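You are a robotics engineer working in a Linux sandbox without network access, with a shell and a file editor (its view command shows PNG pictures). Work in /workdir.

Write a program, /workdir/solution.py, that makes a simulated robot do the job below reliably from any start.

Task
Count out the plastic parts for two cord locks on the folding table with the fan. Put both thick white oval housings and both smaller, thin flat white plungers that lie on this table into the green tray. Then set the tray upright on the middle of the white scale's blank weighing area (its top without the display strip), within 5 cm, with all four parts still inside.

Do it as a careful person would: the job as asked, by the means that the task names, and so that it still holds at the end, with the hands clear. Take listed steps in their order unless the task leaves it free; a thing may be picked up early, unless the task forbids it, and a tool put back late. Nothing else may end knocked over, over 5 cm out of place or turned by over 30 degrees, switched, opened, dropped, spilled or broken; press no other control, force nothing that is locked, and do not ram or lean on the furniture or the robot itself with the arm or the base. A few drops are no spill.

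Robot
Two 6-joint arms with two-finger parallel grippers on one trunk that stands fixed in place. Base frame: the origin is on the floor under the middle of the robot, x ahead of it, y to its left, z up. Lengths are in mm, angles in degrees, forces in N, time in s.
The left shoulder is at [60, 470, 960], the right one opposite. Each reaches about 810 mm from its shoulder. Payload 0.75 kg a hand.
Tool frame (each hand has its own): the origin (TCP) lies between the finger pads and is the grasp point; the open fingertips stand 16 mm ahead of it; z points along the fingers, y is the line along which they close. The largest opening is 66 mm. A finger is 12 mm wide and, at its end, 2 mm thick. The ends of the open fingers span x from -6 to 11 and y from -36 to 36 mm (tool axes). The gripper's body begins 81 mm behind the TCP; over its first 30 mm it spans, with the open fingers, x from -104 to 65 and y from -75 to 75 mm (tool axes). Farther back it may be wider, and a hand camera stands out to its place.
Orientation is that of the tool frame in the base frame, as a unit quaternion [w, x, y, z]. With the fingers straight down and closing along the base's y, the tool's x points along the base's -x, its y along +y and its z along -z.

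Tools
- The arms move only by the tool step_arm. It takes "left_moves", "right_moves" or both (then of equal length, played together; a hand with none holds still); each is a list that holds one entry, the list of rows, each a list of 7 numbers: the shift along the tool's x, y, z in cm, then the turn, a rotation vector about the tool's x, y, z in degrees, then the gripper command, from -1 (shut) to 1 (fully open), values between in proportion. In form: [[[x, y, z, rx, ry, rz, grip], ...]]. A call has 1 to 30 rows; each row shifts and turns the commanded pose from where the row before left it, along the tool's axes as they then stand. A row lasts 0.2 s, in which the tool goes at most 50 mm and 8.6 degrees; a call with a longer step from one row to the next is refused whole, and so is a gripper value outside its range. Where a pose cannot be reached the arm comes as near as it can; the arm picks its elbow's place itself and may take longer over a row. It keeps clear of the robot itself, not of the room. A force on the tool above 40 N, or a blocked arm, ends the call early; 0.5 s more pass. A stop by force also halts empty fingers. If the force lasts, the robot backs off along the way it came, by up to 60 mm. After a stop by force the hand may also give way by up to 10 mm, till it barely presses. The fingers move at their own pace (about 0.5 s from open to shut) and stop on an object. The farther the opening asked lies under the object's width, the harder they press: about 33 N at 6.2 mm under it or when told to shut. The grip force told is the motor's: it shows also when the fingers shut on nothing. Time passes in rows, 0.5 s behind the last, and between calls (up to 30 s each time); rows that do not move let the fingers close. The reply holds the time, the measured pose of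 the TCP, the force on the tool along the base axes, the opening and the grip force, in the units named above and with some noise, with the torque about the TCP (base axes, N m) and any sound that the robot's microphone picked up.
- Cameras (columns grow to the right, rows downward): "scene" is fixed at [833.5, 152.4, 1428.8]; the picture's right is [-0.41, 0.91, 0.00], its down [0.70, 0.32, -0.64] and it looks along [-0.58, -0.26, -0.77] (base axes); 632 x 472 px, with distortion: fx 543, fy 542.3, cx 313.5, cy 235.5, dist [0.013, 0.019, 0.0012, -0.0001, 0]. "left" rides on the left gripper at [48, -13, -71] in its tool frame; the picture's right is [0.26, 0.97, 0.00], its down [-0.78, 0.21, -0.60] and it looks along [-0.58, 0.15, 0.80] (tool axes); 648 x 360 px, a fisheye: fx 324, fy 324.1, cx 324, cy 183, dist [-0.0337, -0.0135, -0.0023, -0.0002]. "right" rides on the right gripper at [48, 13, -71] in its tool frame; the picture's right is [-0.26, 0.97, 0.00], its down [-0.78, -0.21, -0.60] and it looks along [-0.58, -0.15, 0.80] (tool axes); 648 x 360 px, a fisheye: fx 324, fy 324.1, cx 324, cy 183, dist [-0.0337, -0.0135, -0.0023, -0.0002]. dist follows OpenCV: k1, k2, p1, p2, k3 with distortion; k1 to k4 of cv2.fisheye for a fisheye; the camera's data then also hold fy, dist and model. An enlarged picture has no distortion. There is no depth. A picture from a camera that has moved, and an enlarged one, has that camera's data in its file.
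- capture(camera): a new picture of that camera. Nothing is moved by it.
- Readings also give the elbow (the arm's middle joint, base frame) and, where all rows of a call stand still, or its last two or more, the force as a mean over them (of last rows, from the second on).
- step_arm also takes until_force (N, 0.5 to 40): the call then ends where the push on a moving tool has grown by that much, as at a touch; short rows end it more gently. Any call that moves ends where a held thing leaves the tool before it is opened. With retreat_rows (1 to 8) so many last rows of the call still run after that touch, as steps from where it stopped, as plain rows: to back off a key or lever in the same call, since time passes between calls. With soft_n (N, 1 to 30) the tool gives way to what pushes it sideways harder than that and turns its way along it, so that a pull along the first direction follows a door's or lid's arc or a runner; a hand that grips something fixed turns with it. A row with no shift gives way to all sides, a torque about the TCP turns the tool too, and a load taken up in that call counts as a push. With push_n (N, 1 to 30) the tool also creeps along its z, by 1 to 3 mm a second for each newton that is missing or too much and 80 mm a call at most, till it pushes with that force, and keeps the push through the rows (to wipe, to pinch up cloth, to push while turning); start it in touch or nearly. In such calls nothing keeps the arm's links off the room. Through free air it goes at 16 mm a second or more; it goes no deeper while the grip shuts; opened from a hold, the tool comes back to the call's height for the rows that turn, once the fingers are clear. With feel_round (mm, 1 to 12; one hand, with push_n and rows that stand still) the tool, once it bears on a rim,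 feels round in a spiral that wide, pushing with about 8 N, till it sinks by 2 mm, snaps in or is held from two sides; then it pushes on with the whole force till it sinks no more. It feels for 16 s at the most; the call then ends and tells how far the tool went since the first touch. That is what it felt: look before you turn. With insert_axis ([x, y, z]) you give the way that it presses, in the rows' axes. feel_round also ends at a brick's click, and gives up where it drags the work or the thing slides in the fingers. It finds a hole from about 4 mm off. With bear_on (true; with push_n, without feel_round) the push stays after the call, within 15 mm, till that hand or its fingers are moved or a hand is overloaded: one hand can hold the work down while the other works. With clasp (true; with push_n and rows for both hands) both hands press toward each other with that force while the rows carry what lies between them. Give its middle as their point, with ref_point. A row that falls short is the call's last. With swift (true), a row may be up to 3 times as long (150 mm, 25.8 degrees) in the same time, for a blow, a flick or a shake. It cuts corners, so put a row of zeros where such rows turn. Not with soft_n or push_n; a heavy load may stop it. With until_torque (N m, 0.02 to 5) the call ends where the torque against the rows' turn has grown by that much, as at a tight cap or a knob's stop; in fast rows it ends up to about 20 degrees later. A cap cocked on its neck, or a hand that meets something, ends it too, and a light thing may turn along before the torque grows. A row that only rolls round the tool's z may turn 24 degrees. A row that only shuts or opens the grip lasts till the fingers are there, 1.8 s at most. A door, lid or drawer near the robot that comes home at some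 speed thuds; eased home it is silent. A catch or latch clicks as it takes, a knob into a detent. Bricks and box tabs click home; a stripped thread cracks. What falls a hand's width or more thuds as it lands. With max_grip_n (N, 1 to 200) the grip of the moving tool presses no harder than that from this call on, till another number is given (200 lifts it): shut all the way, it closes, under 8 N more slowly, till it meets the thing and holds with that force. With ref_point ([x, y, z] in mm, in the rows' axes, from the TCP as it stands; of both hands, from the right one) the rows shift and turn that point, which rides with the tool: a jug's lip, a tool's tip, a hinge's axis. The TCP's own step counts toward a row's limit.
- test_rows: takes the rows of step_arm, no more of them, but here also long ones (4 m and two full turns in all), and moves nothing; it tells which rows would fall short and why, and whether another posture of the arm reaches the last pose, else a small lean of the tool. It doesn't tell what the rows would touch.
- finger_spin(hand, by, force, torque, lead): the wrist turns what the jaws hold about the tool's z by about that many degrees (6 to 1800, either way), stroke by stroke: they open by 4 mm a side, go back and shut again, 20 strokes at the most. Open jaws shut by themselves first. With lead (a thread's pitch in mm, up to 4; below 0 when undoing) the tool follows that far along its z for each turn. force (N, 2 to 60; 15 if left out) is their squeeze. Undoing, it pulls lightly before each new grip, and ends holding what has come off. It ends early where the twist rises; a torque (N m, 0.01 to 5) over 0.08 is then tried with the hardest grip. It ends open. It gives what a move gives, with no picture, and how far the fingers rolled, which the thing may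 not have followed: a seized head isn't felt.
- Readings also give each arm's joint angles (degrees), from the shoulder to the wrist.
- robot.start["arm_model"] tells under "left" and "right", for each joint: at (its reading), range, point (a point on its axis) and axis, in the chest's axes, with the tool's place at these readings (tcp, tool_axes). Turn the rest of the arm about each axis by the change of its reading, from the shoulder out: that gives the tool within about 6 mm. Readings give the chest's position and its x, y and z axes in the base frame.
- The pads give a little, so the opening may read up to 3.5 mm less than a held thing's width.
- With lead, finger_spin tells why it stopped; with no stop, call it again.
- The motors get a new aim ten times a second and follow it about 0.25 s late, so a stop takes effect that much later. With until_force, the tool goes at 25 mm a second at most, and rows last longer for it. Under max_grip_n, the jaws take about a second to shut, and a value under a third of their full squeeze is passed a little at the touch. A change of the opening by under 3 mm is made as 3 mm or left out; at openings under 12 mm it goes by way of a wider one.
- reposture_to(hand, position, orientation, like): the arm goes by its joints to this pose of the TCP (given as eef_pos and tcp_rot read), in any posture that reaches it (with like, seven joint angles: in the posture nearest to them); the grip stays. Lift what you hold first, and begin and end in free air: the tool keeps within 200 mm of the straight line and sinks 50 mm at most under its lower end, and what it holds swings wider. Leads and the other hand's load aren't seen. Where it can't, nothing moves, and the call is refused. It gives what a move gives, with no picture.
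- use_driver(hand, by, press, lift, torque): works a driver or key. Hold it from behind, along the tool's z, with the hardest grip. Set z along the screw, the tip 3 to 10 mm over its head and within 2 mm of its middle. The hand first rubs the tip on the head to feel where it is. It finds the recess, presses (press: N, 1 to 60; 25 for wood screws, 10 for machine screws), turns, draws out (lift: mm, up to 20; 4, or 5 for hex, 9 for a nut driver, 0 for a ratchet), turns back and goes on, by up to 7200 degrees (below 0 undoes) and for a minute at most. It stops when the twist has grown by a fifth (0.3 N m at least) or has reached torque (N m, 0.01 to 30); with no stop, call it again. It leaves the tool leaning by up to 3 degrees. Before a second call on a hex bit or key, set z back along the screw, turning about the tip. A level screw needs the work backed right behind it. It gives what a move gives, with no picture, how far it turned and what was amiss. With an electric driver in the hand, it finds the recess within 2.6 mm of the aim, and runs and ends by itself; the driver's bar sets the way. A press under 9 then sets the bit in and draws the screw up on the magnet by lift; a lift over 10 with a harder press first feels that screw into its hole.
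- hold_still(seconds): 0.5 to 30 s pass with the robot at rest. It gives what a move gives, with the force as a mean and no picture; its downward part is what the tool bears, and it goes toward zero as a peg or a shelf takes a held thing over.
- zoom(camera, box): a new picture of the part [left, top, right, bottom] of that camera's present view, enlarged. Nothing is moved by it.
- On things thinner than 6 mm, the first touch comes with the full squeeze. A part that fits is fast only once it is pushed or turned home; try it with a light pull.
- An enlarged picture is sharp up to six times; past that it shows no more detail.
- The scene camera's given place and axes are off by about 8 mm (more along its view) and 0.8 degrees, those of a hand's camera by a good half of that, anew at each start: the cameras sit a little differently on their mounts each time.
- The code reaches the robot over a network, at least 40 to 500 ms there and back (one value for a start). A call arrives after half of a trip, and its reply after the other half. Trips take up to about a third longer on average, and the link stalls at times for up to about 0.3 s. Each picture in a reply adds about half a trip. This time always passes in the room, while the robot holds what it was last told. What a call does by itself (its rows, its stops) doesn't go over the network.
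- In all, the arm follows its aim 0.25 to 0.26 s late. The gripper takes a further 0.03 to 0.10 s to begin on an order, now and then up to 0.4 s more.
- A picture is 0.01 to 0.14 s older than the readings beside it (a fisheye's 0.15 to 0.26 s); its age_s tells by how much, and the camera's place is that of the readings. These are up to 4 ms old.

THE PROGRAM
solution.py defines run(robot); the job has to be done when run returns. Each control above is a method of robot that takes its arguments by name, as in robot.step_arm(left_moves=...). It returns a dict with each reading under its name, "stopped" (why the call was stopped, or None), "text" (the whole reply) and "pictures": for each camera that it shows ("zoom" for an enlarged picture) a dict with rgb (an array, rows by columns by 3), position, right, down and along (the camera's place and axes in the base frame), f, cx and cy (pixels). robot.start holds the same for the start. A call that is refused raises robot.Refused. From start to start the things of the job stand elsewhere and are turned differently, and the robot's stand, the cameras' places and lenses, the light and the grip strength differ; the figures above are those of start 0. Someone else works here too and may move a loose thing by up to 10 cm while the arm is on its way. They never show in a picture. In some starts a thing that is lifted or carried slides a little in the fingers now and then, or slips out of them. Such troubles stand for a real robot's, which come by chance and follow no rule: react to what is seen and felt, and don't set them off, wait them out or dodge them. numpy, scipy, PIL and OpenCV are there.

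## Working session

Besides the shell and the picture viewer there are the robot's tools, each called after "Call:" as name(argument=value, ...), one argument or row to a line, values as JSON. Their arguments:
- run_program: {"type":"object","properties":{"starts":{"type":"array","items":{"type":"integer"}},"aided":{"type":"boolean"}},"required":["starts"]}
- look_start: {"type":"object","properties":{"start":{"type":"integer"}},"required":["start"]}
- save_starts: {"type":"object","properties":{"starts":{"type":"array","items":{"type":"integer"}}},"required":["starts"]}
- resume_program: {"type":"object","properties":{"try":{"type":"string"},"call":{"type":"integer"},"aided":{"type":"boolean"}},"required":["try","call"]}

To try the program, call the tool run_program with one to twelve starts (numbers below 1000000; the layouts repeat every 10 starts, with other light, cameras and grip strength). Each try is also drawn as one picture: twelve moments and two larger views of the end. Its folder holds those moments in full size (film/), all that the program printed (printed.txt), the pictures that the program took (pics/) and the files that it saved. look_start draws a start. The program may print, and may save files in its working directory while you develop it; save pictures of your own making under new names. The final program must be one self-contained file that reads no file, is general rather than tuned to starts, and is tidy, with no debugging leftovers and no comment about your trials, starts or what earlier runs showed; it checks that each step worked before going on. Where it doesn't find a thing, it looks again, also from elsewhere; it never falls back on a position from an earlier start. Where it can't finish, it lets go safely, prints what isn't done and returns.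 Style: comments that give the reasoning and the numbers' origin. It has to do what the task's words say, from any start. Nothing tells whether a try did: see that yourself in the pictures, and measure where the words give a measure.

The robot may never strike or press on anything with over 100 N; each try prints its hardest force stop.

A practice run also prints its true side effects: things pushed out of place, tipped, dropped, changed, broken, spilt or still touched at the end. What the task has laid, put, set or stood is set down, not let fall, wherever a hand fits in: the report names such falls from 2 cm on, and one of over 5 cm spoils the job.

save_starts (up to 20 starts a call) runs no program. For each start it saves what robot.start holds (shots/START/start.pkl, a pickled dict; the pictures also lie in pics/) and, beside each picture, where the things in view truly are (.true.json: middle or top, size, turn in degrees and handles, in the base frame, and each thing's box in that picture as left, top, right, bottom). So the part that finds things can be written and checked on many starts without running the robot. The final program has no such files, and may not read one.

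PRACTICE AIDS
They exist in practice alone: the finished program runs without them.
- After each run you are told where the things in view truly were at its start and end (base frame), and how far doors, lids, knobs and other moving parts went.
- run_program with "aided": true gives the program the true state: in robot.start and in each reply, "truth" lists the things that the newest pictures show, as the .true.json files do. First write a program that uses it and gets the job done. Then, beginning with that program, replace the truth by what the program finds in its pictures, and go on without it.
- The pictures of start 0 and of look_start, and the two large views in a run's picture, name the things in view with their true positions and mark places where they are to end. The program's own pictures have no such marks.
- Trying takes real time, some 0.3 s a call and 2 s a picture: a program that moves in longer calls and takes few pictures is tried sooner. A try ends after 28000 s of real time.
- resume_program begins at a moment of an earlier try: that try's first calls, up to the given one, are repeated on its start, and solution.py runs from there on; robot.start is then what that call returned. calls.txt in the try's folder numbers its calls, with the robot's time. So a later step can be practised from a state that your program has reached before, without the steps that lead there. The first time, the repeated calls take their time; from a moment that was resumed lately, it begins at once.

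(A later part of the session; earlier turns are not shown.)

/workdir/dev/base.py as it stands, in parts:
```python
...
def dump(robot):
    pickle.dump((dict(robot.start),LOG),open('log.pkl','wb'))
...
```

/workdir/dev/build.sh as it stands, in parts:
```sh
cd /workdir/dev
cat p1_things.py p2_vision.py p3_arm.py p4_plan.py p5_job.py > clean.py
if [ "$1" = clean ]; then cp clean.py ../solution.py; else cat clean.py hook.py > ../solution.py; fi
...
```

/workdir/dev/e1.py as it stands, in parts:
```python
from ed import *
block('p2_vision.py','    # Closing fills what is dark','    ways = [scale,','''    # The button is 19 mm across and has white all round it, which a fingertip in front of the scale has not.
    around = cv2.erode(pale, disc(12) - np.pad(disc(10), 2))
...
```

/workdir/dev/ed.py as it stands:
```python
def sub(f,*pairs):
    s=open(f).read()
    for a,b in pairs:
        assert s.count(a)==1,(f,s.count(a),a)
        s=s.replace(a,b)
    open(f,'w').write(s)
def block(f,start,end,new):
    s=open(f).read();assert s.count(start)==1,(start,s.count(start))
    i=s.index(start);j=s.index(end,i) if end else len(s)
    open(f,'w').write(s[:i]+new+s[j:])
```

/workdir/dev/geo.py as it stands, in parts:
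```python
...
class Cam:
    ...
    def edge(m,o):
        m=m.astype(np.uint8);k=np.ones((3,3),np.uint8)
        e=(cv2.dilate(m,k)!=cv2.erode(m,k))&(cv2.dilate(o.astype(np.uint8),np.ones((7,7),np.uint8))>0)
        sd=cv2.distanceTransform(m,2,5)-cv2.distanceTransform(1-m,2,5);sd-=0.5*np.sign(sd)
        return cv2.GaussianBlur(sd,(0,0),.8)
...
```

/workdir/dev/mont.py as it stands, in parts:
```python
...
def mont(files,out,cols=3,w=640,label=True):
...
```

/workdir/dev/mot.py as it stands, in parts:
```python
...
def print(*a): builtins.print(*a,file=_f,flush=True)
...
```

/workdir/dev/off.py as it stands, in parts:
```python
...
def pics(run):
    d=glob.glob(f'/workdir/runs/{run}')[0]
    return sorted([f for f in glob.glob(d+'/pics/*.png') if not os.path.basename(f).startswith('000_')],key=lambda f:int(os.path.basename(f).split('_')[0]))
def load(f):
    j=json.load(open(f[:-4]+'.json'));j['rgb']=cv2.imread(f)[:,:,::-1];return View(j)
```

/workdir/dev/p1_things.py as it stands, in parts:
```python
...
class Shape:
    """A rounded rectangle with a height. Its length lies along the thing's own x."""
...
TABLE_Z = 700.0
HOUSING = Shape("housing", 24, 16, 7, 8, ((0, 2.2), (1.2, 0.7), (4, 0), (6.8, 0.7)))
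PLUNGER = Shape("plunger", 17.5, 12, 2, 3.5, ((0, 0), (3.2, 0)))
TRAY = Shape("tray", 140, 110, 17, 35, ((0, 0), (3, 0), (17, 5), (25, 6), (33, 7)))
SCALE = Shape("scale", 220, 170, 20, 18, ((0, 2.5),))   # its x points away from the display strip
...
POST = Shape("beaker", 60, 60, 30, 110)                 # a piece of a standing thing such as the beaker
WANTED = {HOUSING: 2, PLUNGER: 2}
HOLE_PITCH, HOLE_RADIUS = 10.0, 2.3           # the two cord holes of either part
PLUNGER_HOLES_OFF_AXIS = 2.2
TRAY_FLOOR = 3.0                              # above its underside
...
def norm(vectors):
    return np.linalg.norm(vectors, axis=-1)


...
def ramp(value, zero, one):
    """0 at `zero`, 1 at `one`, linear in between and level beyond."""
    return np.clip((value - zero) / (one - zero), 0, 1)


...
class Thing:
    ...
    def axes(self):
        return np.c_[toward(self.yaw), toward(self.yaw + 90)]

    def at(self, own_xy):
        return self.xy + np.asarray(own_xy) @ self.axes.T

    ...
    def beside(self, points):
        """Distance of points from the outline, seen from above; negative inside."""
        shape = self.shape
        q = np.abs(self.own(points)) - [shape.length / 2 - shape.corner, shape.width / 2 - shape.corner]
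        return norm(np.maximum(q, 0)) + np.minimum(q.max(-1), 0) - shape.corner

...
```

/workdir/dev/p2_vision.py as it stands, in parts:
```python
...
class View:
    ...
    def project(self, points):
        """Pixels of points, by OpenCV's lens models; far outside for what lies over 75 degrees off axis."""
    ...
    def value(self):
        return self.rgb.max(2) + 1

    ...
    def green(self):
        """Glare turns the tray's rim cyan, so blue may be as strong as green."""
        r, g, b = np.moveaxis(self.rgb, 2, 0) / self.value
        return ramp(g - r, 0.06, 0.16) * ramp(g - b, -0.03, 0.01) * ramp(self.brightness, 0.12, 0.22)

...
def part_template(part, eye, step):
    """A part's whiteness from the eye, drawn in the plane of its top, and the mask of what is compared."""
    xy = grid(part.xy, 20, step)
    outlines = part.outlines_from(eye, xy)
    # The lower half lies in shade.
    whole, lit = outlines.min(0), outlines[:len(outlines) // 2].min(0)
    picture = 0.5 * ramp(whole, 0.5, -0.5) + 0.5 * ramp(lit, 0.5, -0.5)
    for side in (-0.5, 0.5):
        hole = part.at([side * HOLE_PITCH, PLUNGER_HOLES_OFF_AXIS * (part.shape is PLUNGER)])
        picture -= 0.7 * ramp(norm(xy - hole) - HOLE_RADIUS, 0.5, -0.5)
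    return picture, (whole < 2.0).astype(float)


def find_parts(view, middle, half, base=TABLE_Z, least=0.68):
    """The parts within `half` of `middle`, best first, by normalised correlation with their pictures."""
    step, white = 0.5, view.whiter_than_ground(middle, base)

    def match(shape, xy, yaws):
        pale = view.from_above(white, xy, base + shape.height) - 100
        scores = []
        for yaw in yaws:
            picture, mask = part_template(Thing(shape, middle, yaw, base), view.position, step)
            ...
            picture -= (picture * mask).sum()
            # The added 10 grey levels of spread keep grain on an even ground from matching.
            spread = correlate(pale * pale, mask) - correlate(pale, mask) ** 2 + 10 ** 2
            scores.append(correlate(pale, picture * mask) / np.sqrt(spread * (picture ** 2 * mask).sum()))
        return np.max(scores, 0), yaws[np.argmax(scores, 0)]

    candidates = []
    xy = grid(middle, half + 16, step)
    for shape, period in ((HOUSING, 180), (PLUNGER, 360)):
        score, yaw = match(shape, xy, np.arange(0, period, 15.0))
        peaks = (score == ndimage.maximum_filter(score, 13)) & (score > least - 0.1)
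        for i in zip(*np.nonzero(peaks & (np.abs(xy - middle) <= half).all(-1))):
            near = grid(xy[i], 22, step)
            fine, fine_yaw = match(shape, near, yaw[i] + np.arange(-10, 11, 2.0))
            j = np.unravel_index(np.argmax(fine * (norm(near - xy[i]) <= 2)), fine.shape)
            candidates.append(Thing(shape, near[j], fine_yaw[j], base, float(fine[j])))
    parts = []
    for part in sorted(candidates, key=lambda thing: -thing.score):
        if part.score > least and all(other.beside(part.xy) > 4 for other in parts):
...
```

View /workdir/runs/034_start401/film.png

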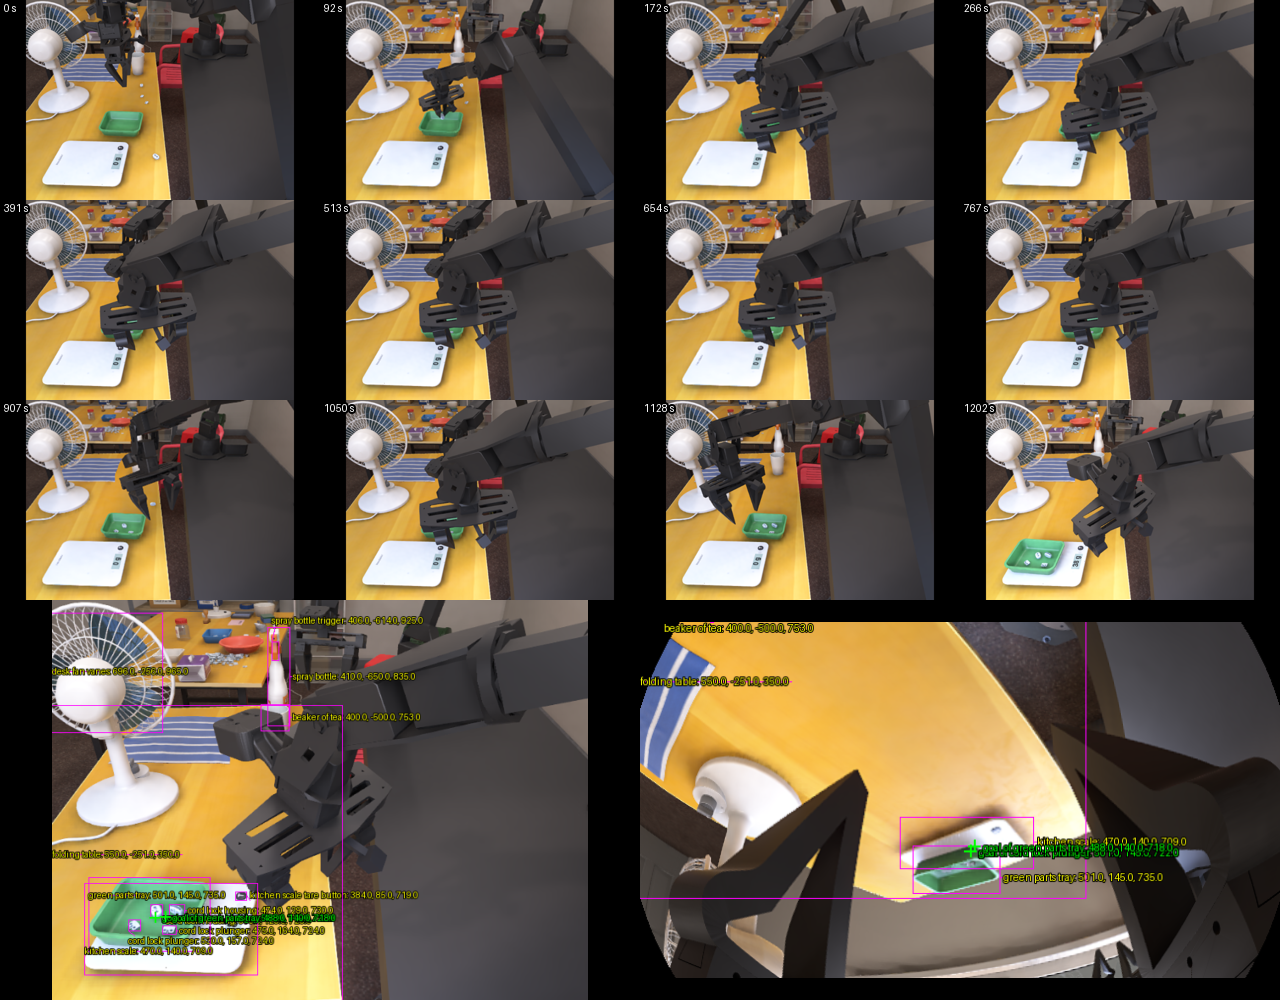

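```bash
cd /workdir/runs/034_start401; ls; ls film; ls pics | grep png | wc -l; head -5 calls.txt; python3 - <<'E'
import re
L=[l.strip() for l in open('calls.txt')]
import os
P={int(f.split('_')[0]):f for f in os.listdir('pics') if f.endswith('png')}
print(' '.join(P[k].replace('.png','').replace('_','')[:4] for k in sorted(P)))
E
cat ../../dev/mont.py
```

```text
calls.txt
film
film.png
pics
printed.txt
solution.py
00_0s.png
01_92s.png
02_172s.png
03_266s.png
04_391s.png
05_513s.png
06_654s.png
07_767s.png
08_907s.png
09_1050s.png
10_1128s.png
11_1202s.png
521
1 0.1 s capture
2 0.6 s capture
3 3.8 s step_arm
4 4.0 s capture
5 8.4 s step_arm
000r 001l 002r 004l 007l 009r 012r 013s 017r 020r 021z 022s 023z 026r 027s 030l 031r 033l 036l 038l 052l 057r 063r 065r 068r 070r 072r 073l 103r 107r 108z 109s 110z 111z 112z 113z 114l 115z 116l 117s 119r 120l 121s 123r 126r 128r 139r 142l 143s 152l 153s 155l 156s 158l 159s 161l 162s 163r 184r 185z 186s 187z 188z 189z 190z 191l 192z 193l 194s 196r 197l 198s 200r 202r 204r 215r 218l 219s 225l 226s 228l 229s 231l 232s 234l 235s 236r 257r 258z 259s 260z 261z 262z 263z 264l 265z 266r 267z 270l 271z 272z 273z 275z 278l 279z 282r 283z 286l 287s 289r 290l 292r 294r 296r 310r 322r 325l 338r 339z 340s 341z 342z 343z 344z 345l 346z 347l 348s 350r 351l 353r 354z 355s 356z 357z 358z 359z 360l 361z 362l 363s 365r 366l 368r 369z 370s 371z 372z 373z 374z 375l 376z 377z 378r 379z 380z 383l 384z 385z 386z 387z 391l 392z 395r 396z 398r 399z 400z 401z 402z 404r 405z 409l 410z 411z 413l 414z 415z 416z 419r 420z 421z 422z 426r 427z 428z 431l 432z 433z 434z 435z 438l 439z 440z 441z 445r 446z 447s 448z 449z 450z 451z 452l 453z 454l 455s 457r 458l 460r 461z 462s 463z 464z 465z 466z 467l 468z 469z 470z 471r 472z 473z 476l 477z 478z 479z 482l 483z 487r 488z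 489z 491r 492z 493z 494z 496r 497z 498z 499z 502l 503z 505l 506z 507z 508z 512r 513z 514z 517r 518z 519z 522l 523z 525l 526s 528r 529l 531r 532z 533s 534z 535z 536z 537z 538l 539z 540r 541z 542z 545l 546z 547z 548z 549z 552l 553z 554z 557r 558z 561r 562z 563z 565r 566z 567z 570l 571z 573l 574z 575z 578r 579z 580z 583r 584z 585z 586z 590l 591z 592z 593z 594z 597l 598z 599z 600z 601z 604r 605z 606s 607z 608z 609z 610z 611l 612z 613l 614s 616r 617l 619r 620z 621s 622z 623z 624z 625z 626l 627z 628l 629s 631r 632l 634r 636r 638r 642r 643z 644s 645z 646z 647z 648z 649l 650z 651z 652r 653z 654z 657l 658z 659z 660z 663l 664z 665z 666z 669r 670z 671z 673r 674z 675z 676z 677z 679r 680z 681z 685l 686z 687z 689l 690z 691z 692z 695r 696z 697z 698z 701r 702z 703z 706l 707z 709l 710s 712r 713l 715r 716z 717s 718z 719z 720z 721z 722l 723z 724r 725z 726z 729l 730z 731z 732z 733z 736l 737z 738z 741r 742z 744r 745z 746z 748r 749z 750z 754l 755z 757l 758z 759z 760z 763r 764z 765z 766z 769r 770z 772r 773s 775l 776r 779r 780z 781s 782z 783z 784z 785z 786l 787z 788z 789r 790z 791z 794l 795z 796z 797z 798z 801l 802z 805r 806z 808r 809z 810z 811z 813r 814z 815z 816z 819l 820z 821z 824l 825z 826z 827z 830r 831z 832z 835r 836z 837z 840l 841z 842z 843z 844z 847l 848z 849z 852r 853z 854s 855z 856z 857z 858z 859l 860z 861l 862s 864r 865l 867r 869r 871r 882r 885l 890l 892l 894l 895r 916r 917z 920l 921r 922s 924s 925l 927l 929l 938s 946s 970l 973l 974z
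import sys,cv2,numpy as np
def mont(files,out,cols=3,w=640,label=True):
    ims=[]
    for f in files:
        im=cv2.imread(f) if isinstance(f,str) else f
        s=w/im.shape[1]
        im=cv2.resize(im,(w,int(round(im.shape[0]*s))),interpolation=cv2.INTER_AREA if s<1 else cv2.INTER_CUBIC)
        if label and isinstance(f,str): cv2.putText(im,f.split('/')[-1][:-4],(5,16),0,.5,(255,0,255),1)
        ims.append(im)
    rows=[]
    for i in range(0,len(ims),cols):
        r=ims[i:i+cols];h=max(a.shape[0] for a in r)
        r=[np.pad(a,((0,h-a.shape[0]),(0,0),(0,0))) for a in r]
        while len(r)<cols: r.append(np.zeros((h,w,3),np.uint8))
        rows.append(np.hstack(r))
    cv2.imwrite(out,np.vstack(rows))
if __name__=='__main__':
    mont(sys.argv[4:],sys.argv[1],int(sys.argv[2]),int(sys.argv[3]))
```

```bash
cd /workdir/runs/034_start401/pics; python3 /workdir/dev/mont.py /tmp/m.png 4 400 310_right.png 338_right.png 339_zoom.png 340_scene.png 341_zoom.png 342_zoom.png 345_left.png 346_zoom.png 350_right.png 365_right.png 631_right.png 636_right.png 638_right.png 864_right.png 871_right.png 882_right.png
```

```text
(no output)
```

View /tmp/m.png

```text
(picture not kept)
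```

```bash
cd /workdir/dev; cat off.py | head -30; ls ../runs/034_start401/pics | head -6; cat ../runs/034_start401/pics/346_zoom.json; echo; cat ../runs/034_start401/pics/350_right.json; ls ../runs | cut -d_ -f1 | uniq -c | tr '\n' ' '
```

```text
import json,glob,sys,os,time
exec(''.join(open(f'/workdir/dev/{n}.py').read() for n in('p1_things','p2_vision','p3_arm','p4_plan','p5_job')))
from mont import mont
from geo import truth
np.set_printoptions(precision=1,suppress=True,linewidth=200)
def pics(run):
    d=glob.glob(f'/workdir/runs/{run}')[0]
    return sorted([f for f in glob.glob(d+'/pics/*.png') if not os.path.basename(f).startswith('000_')],key=lambda f:int(os.path.basename(f).split('_')[0]))
def load(f):
    j=json.load(open(f[:-4]+'.json'));j['rgb']=cv2.imread(f)[:,:,::-1];return View(j)
000_left.json
000_left.png
000_right.json
000_right.png
000_scene.json
000_scene.png
{"position": [238.5, 356.8, 998.4], "right": [0.9119, 0.401, -0.0878], "down": [0.2924, -0.4845, 0.8246], "along": [0.288, -0.7775, -0.5589], "f": 2417.3, "cx": 862.8, "cy": 189.4, "age_s": 0.24}
{"position": [248.1, -212.0, 897.0], "right": [-0.5742, 0.818, -0.0361], "down": [0.7207, 0.5259, 0.4518], "along": [0.3885, 0.2334, -0.8914], "f": 324.0, "cx": 324.0, "cy": 183.0, "fy": 324.1, "dist": [-0.0337, -0.0135, -0.0023, -0.0002], "model": "fisheye", "age_s": 0.256}      1 002       3 003       1 004       1 005       1 006       1 007       6 008       5 009       6 010       6 011      10 012      10 013      10 014      10 015       1 016       1 017      10 018       1 019       2 020      10 021       1 022      11 023       1 024       1 025       1 026       1 027       1 028       1 029       1 030      10 032       6 033      10 034 
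```

```bash
cd /workdir/dev && python3 - <<'E'
from ed import *
sub('p1_things.py',
('''TRAY = Shape("tray"''','''# A housing that slips may land on a long edge, and one of these has the slot for the plunger.
SLOT_UP = Shape("housing with its slot up", 23, 8, 3, 15, ((0, 0), (4, 0), (8, 0), (12, 0.5)))
SLOT_DOWN = replace(SLOT_UP, name="housing with its slot down")
SLOT = Shape("slot", 17, 3.6, 1, 0)
TRAY = Shape("tray"'''),
('''WANTED = {HOUSING: 2, PLUNGER: 2}
''','''WANTED = {HOUSING: 2, PLUNGER: 2}
LYING, STANDING = (HOUSING, PLUNGER), (SLOT_UP, SLOT_DOWN)
'''))
sub('p2_vision.py',
('''    for side in (-0.5, 0.5):
        hole = part.at([side * HOLE_PITCH, PLUNGER_HOLES_OFF_AXIS * (part.shape is PLUNGER)])
        picture -= 0.7 * ramp(norm(xy - hole) - HOLE_RADIUS, 0.5, -0.5)
''','''    if part.shape in LYING:
        for side in (-0.5, 0.5):
            hole = part.at([side * HOLE_PITCH, PLUNGER_HOLES_OFF_AXIS * (part.shape is PLUNGER)])
            picture -= 0.7 * ramp(norm(xy - hole) - HOLE_RADIUS, 0.5, -0.5)
    elif part.shape is SLOT_UP:
        picture -= 0.7 * ramp(replace(part, shape=SLOT).beside(xy), 0.5, -0.5)
'''),
('def find_parts(view, middle, half, base=TABLE_Z, least=0.68):','def find_parts(view, middle, half, shapes, base=TABLE_Z, least=0.68):'),
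('''    for shape, period in ((HOUSING, 180), (PLUNGER, 360)):
        score, yaw = match(shape, xy, np.arange(0, period, 15.0))
''','''    for shape in shapes:
        score, yaw = match(shape, xy, np.arange(0, 360 if shape is PLUNGER else 180, 15.0))
'''))
E
cat > t_edge.py <<'E'
from off import *
F=[f for f in pics('034_start401') if 340<int(os.path.basename(f).split('_')[0])<883]
P=np.array([292.,-160,706])
for f in F:
    v=load(f);uv=v.project(P);h,w=v.value.shape
    if not(20<uv[0]<w-20 and 20<uv[1]<h-20): continue
    if 'zoom' not in f and norm(v.position-P)>260: continue
    r=[(find_parts(v,P[:2],30,[s],least=.4) or [None])[0] for s in LYING+STANDING]
    d=P-v.position
    print(os.path.basename(f),'d%.0f slant%.0f'%(norm(d),np.degrees(np.arctan2(norm(d[:2]),-d[2]))),*['%.2f(%.0f,%.0f y%.0f)'%(p.score,*p.xy,p.yaw) if p else '-' for p in r])
E
python3 t_edge.py
```

```text
346_zoom.png d596 slant61 0.66(304,-187 y163) 0.51(302,-180 y174) 0.61(302,-177 y-2) 0.71(302,-176 y-2)
350_right.png d203 slant20 0.52(301,-181 y-4) 0.54(299,-181 y193) 0.73(299,-182 y-2) 0.84(299,-182 y-2)
361_zoom.png d596 slant61 0.66(304,-188 y169) 0.51(302,-180 y174) 0.61(302,-177 y-2) 0.71(302,-176 y-2)
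365_right.png d209 slant24 0.58(300,-176 y-2) 0.63(297,-174 y347) 0.69(300,-178 y-2) 0.86(299,-178 y-2)
435_zoom.png d437 slant51 0.66(300,-181 y114) 0.67(300,-185 y307) 0.55(303,-176 y137) 0.66(303,-174 y127)
453_zoom.png d600 slant60 0.67(304,-188 y163) 0.51(302,-180 y180) 0.62(304,-178 y-2) 0.71(304,-177 y-2)
457_right.png d194 slant11 0.55(299,-184 y-2) 0.58(297,-184 y188) 0.76(298,-182 y-2) 0.83(297,-182 y-2)
468_zoom.png d600 slant60 0.67(305,-188 y163) 0.51(303,-180 y180) 0.61(304,-178 y-2) 0.70(304,-176 y-6)
470_zoom.png d600 slant60 0.67(305,-188 y167) 0.51(303,-180 y180) 0.62(304,-178 y-6) 0.70(304,-177 y-2)
488_zoom.png d305 slant8 0.48(298,-174 y-4) 0.51(296,-176 y178) 0.87(297,-174 y-2) 0.84(296,-174 y-2)
497_zoom.png d313 slant18 0.47(302,-178 y0) 0.48(300,-179 y180) 0.77(300,-178 y-2) 0.76(300,-178 y-2)
523_zoom.png d437 slant51 0.71(304,-182 y4) 0.58(307,-185 y272) 0.67(304,-175 y-2) 0.74(304,-174 y-2)
528_right.png d190 slant24 0.55(297,-184 y-4) 0.61(296,-184 y186) 0.68(294,-182 y-6) 0.80(294,-182 y-6)
593_zoom.png d437 slant51 0.68(302,-180 y120) 0.68(300,-185 y315) 0.57(304,-176 y146) 0.67(304,-174 y135)
612_zoom.png d600 slant60 0.67(304,-187 y165) 0.51(302,-180 y180) 0.62(303,-177 y-2) 0.71(303,-176 y-2)
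616_right.png d214 slant33 0.63(301,-174 y-8) 0.66(303,-174 y174) 0.72(302,-178 y-4) 0.84(303,-178 y-4)
627_zoom.png d601 slant60 0.67(304,-187 y163) 0.51(302,-180 y180) 0.62(304,-177 y-2) 0.71(304,-176 y-2)
631_right.png d217 slant42 0.72(307,-178 y0) 0.61(304,-174 y2) 0.71(307,-182 y-2) 0.79(307,-182 y-2)
634_right.png d140 slant10 0.51(300,-182 y-4) 0.55(298,-182 y191) 0.76(298,-181 y-4) 0.82(298,-180 y-4)
636_right.png d122 slant21 0.50(299,-184 y-4) 0.55(298,-184 y191) 0.69(296,-182 y-4) 0.81(296,-182 y-4)
638_right.png d104 slant25 0.48(299,-184 y171) 0.46(305,-186 y159) 0.63(296,-184 y-6) 0.73(294,-183 y-4)
650_zoom.png d601 slant60 0.67(305,-188 y163) 0.51(303,-181 y180) 0.62(304,-178 y-2) 0.71(304,-177 y-4)
670_zoom.png d305 slant8 0.48(298,-174 y-4) 0.50(296,-176 y178) 0.84(297,-174 y-2) 0.83(297,-174 y-2)
680_zoom.png d313 slant17 0.46(302,-177 y-2) 0.47(300,-178 y180) 0.76(300,-178 y-2) 0.75(300,-178 y-2)
707_zoom.png d437 slant52 0.71(304,-181 y4) 0.58(307,-184 y272) 0.67(304,-174 y-2) 0.74(304,-174 y-2)
712_right.png d208 slant33 0.64(304,-178 y2) 0.63(302,-177 y182) 0.70(302,-181 y-2) 0.83(301,-181 y-2)
860_zoom.png d601 slant60 0.67(304,-188 y163) 0.51(302,-181 y180) 0.62(304,-178 y-2) 0.71(304,-178 y-2)
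864_right.png d219 slant42 0.75(307,-177 y-6) 0.61(304,-174 y0) 0.71(307,-182 y-4) 0.80(307,-182 y-2)
867_right.png d151 slant23 0.57(300,-178 y-2) 0.57(302,-178 y-6) 0.69(300,-180 y-2) 0.81(299,-180 y-2)
869_right.png d131 slant29 0.57(298,-180 y-4) 0.64(302,-180 y-6) 0.66(298,-182 y-2) 0.77(297,-182 y-2)
871_right.png d113 slant33 0.58(298,-180 y-4) 0.64(296,-179 y-2) 0.60(298,-182 y-2) 0.74(298,-183 y-2)
882_right.png d102 slant38 0.61(298,-180 y-2) 0.67(301,-180 y-6) 0.55(297,-184 y-2) 0.71(296,-184 y-2)
```

```bash
cd /workdir/dev && cp bak33/p1_things.py bak33/p2_vision.py . && python3 - <<'E'
from ed import *
sub('p1_things.py',
('''TRAY = Shape("tray"''','''ON_EDGE = Shape("housing on its edge", 23, 8, 3, 15, ((0, 0), (4, 0), (8, 0), (12, 0.5)))   # as it may land
TRAY = Shape("tray"'''),
('''WANTED = {HOUSING: 2, PLUNGER: 2}
''','''WANTED = {HOUSING: 2, PLUNGER: 2}
LYING = (HOUSING, PLUNGER)
'''))
sub('p2_vision.py',
('''    for side in (-0.5, 0.5):
        hole''','''    for side in (-0.5, 0.5) if part.shape in LYING else ():
        hole'''),
('def find_parts(view, middle, half, base=TABLE_Z, least=0.68):','def find_parts(view, middle, half, base=TABLE_Z, least=0.68, shapes=LYING):'),
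('''    for shape, period in ((HOUSING, 180), (PLUNGER, 360)):
        score, yaw = match(shape, xy, np.arange(0, period, 15.0))
''','''    for shape in shapes:
        score, yaw = match(shape, xy, np.arange(0, 360 if shape is PLUNGER else 180, 15.0))
'''))
E
cat > t_edge2.py <<'E'
import os
os.environ['OMP_NUM_THREADS']='1';os.environ['OPENBLAS_NUM_THREADS']='1'
from off import *
import pickle
cv2.setNumThreads(1)
def one(f):
    v=load(f);h,w=v.value.shape
    if 'zoom' in f:
        ray=v.axes@np.r_[(np.array([w,h])/2-v.centre)/v.focal,1];half=15
        P=v.position+ray*(704-v.position[2])/ray[2]
        if w/v.focal[0]*norm(P-v.position)>170 and v.green.mean()>.3: return
    else:
        ray=v.axes@np.array([0,-.1,1]);half=40
        P=v.position+ray*(704-v.position[2])/ray[2]
        if not 175<norm(P-v.position)<235 or v.green.mean()>.12: return
    a,b=[(find_parts(v,P[:2],half,least=.55,shapes=s) or [None])[0] for s in(LYING,[ON_EDGE])]
    return f,a and a.score or 0,b and b.score or 0
if __name__=='__main__':
    from multiprocessing import Pool
    F=[f for r in ['034_start40%d'%i for i in (0,2,3,4,5,6,7,8,9)]+['021_start30%d'%i for i in range(10)]+['033_start301','033_start309'] for f in pics(r) if 'scene' not in f]
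    R=[r for r in Pool(2).map(one,F,8) if r];pickle.dump(R,open('/tmp/edge.pkl','wb'))
    for kind in (True,False):
        S=[r for r in R if ('zoom' in r[0])==kind];A=np.array([r[1:] for r in S])
        fl=A[:,0]>.68
        print('zoom' if kind else 'close',len(S),'flat',fl.sum(),'flat-edge pct',np.percentile(A[fl,0]-A[fl,1],[0,2,10,50])*100,'flat score pct',np.percentile(A[fl,0],[0,2,10,50])*100,'edge only',((~fl)&(A[:,1]>.68)).sum(),np.sort(A[~fl,1])[-25:]*100)
E
time python3 t_edge2.py
```

```text
zoom 400 flat 98 flat-edge pct [ 2.   4.6  8.3 22.7] flat score pct [68.4 70.9 84.4 90.1] edge only 4 [55.5 55.8 56.  56.  56.1 56.2 56.3 56.8 56.9 57.8 58.2 58.2 58.3 58.3 58.3 58.5 59.3 59.6 60.7 60.8 67.5 68.  71.6 71.6 77.6]
close 123 flat 89 flat-edge pct [ 3.2  6.8 13.3 26.3] flat score pct [70.3 79.8 83.3 92.1] edge only 6 [ 0.   0.  55.3 55.4 55.8 56.5 56.5 56.6 56.6 56.9 57.1 59.1 59.4 60.7 61.  62.  63.5 64.7 65.3 69.4 70.9 76.5 76.8 78.8 82.3]
real	2m25.532s
user	4m43.793s
sys	0m3.290s
```

```bash
cd /workdir/dev && python3 - <<'E'
from off import *
import pickle
R=pickle.load(open('/tmp/edge.pkl','rb'));ims=[]
for f,a,b in R:
    if a<=.68 and b>.67:
        v=load(f);h,w=v.value.shape
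        ray=v.axes@(np.r_[(np.array([w,h])/2-v.centre)/v.focal,1] if 'zoom' in f else np.array([0,-.1,1]));P=v.position+ray*(704-v.position[2])/ray[2]
        p=find_parts(v,P[:2],15 if 'zoom' in f else 40,least=.55,shapes=[ON_EDGE])[0]
        im=cv2.imread(f);cv2.circle(im,tuple(v.project(np.r_[p.xy,708]).astype(int).tolist()),25,(0,0,255),2);cv2.putText(im,'%.2f %.2f'%(a,b),(5,30),0,1,(255,0,255),2);ims.append(im);print(f,round(a,2),round(b,2),p.xy)
mont(ims,'/tmp/m.png',4,380)
E
```

```text
/workdir/runs/034_start405/pics/107_right.png 0.66 0.69 [293.1 157. ]
/workdir/runs/034_start405/pics/250_right.png 0 0.71 [460.9 -47. ]
/workdir/runs/021_start301/pics/237_zoom.png 0.61 0.72 [338.6 -36.9]
/workdir/runs/021_start301/pics/365_zoom.png 0 0.67 [366.1  97.8]
/workdir/runs/021_start303/pics/231_right.png 0.65 0.82 [407.1  11.2]
/workdir/runs/021_start304/pics/232_right.png 0 0.77 [375.3 -65.7]
/workdir/runs/021_start304/pics/272_right.png 0 0.79 [375.7 -66.4]
/workdir/runs/021_start306/pics/228_right.png 0.6 0.77 [399.4 -19. ]
/workdir/runs/033_start301/pics/172_zoom.png 0.65 0.78 [ 436.6 -572.3]
/workdir/runs/033_start301/pics/174_zoom.png 0.61 0.68 [243.3 145.8]
/workdir/runs/033_start301/pics/548_zoom.png 0 0.72 [ 773.1 -374.2]
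```

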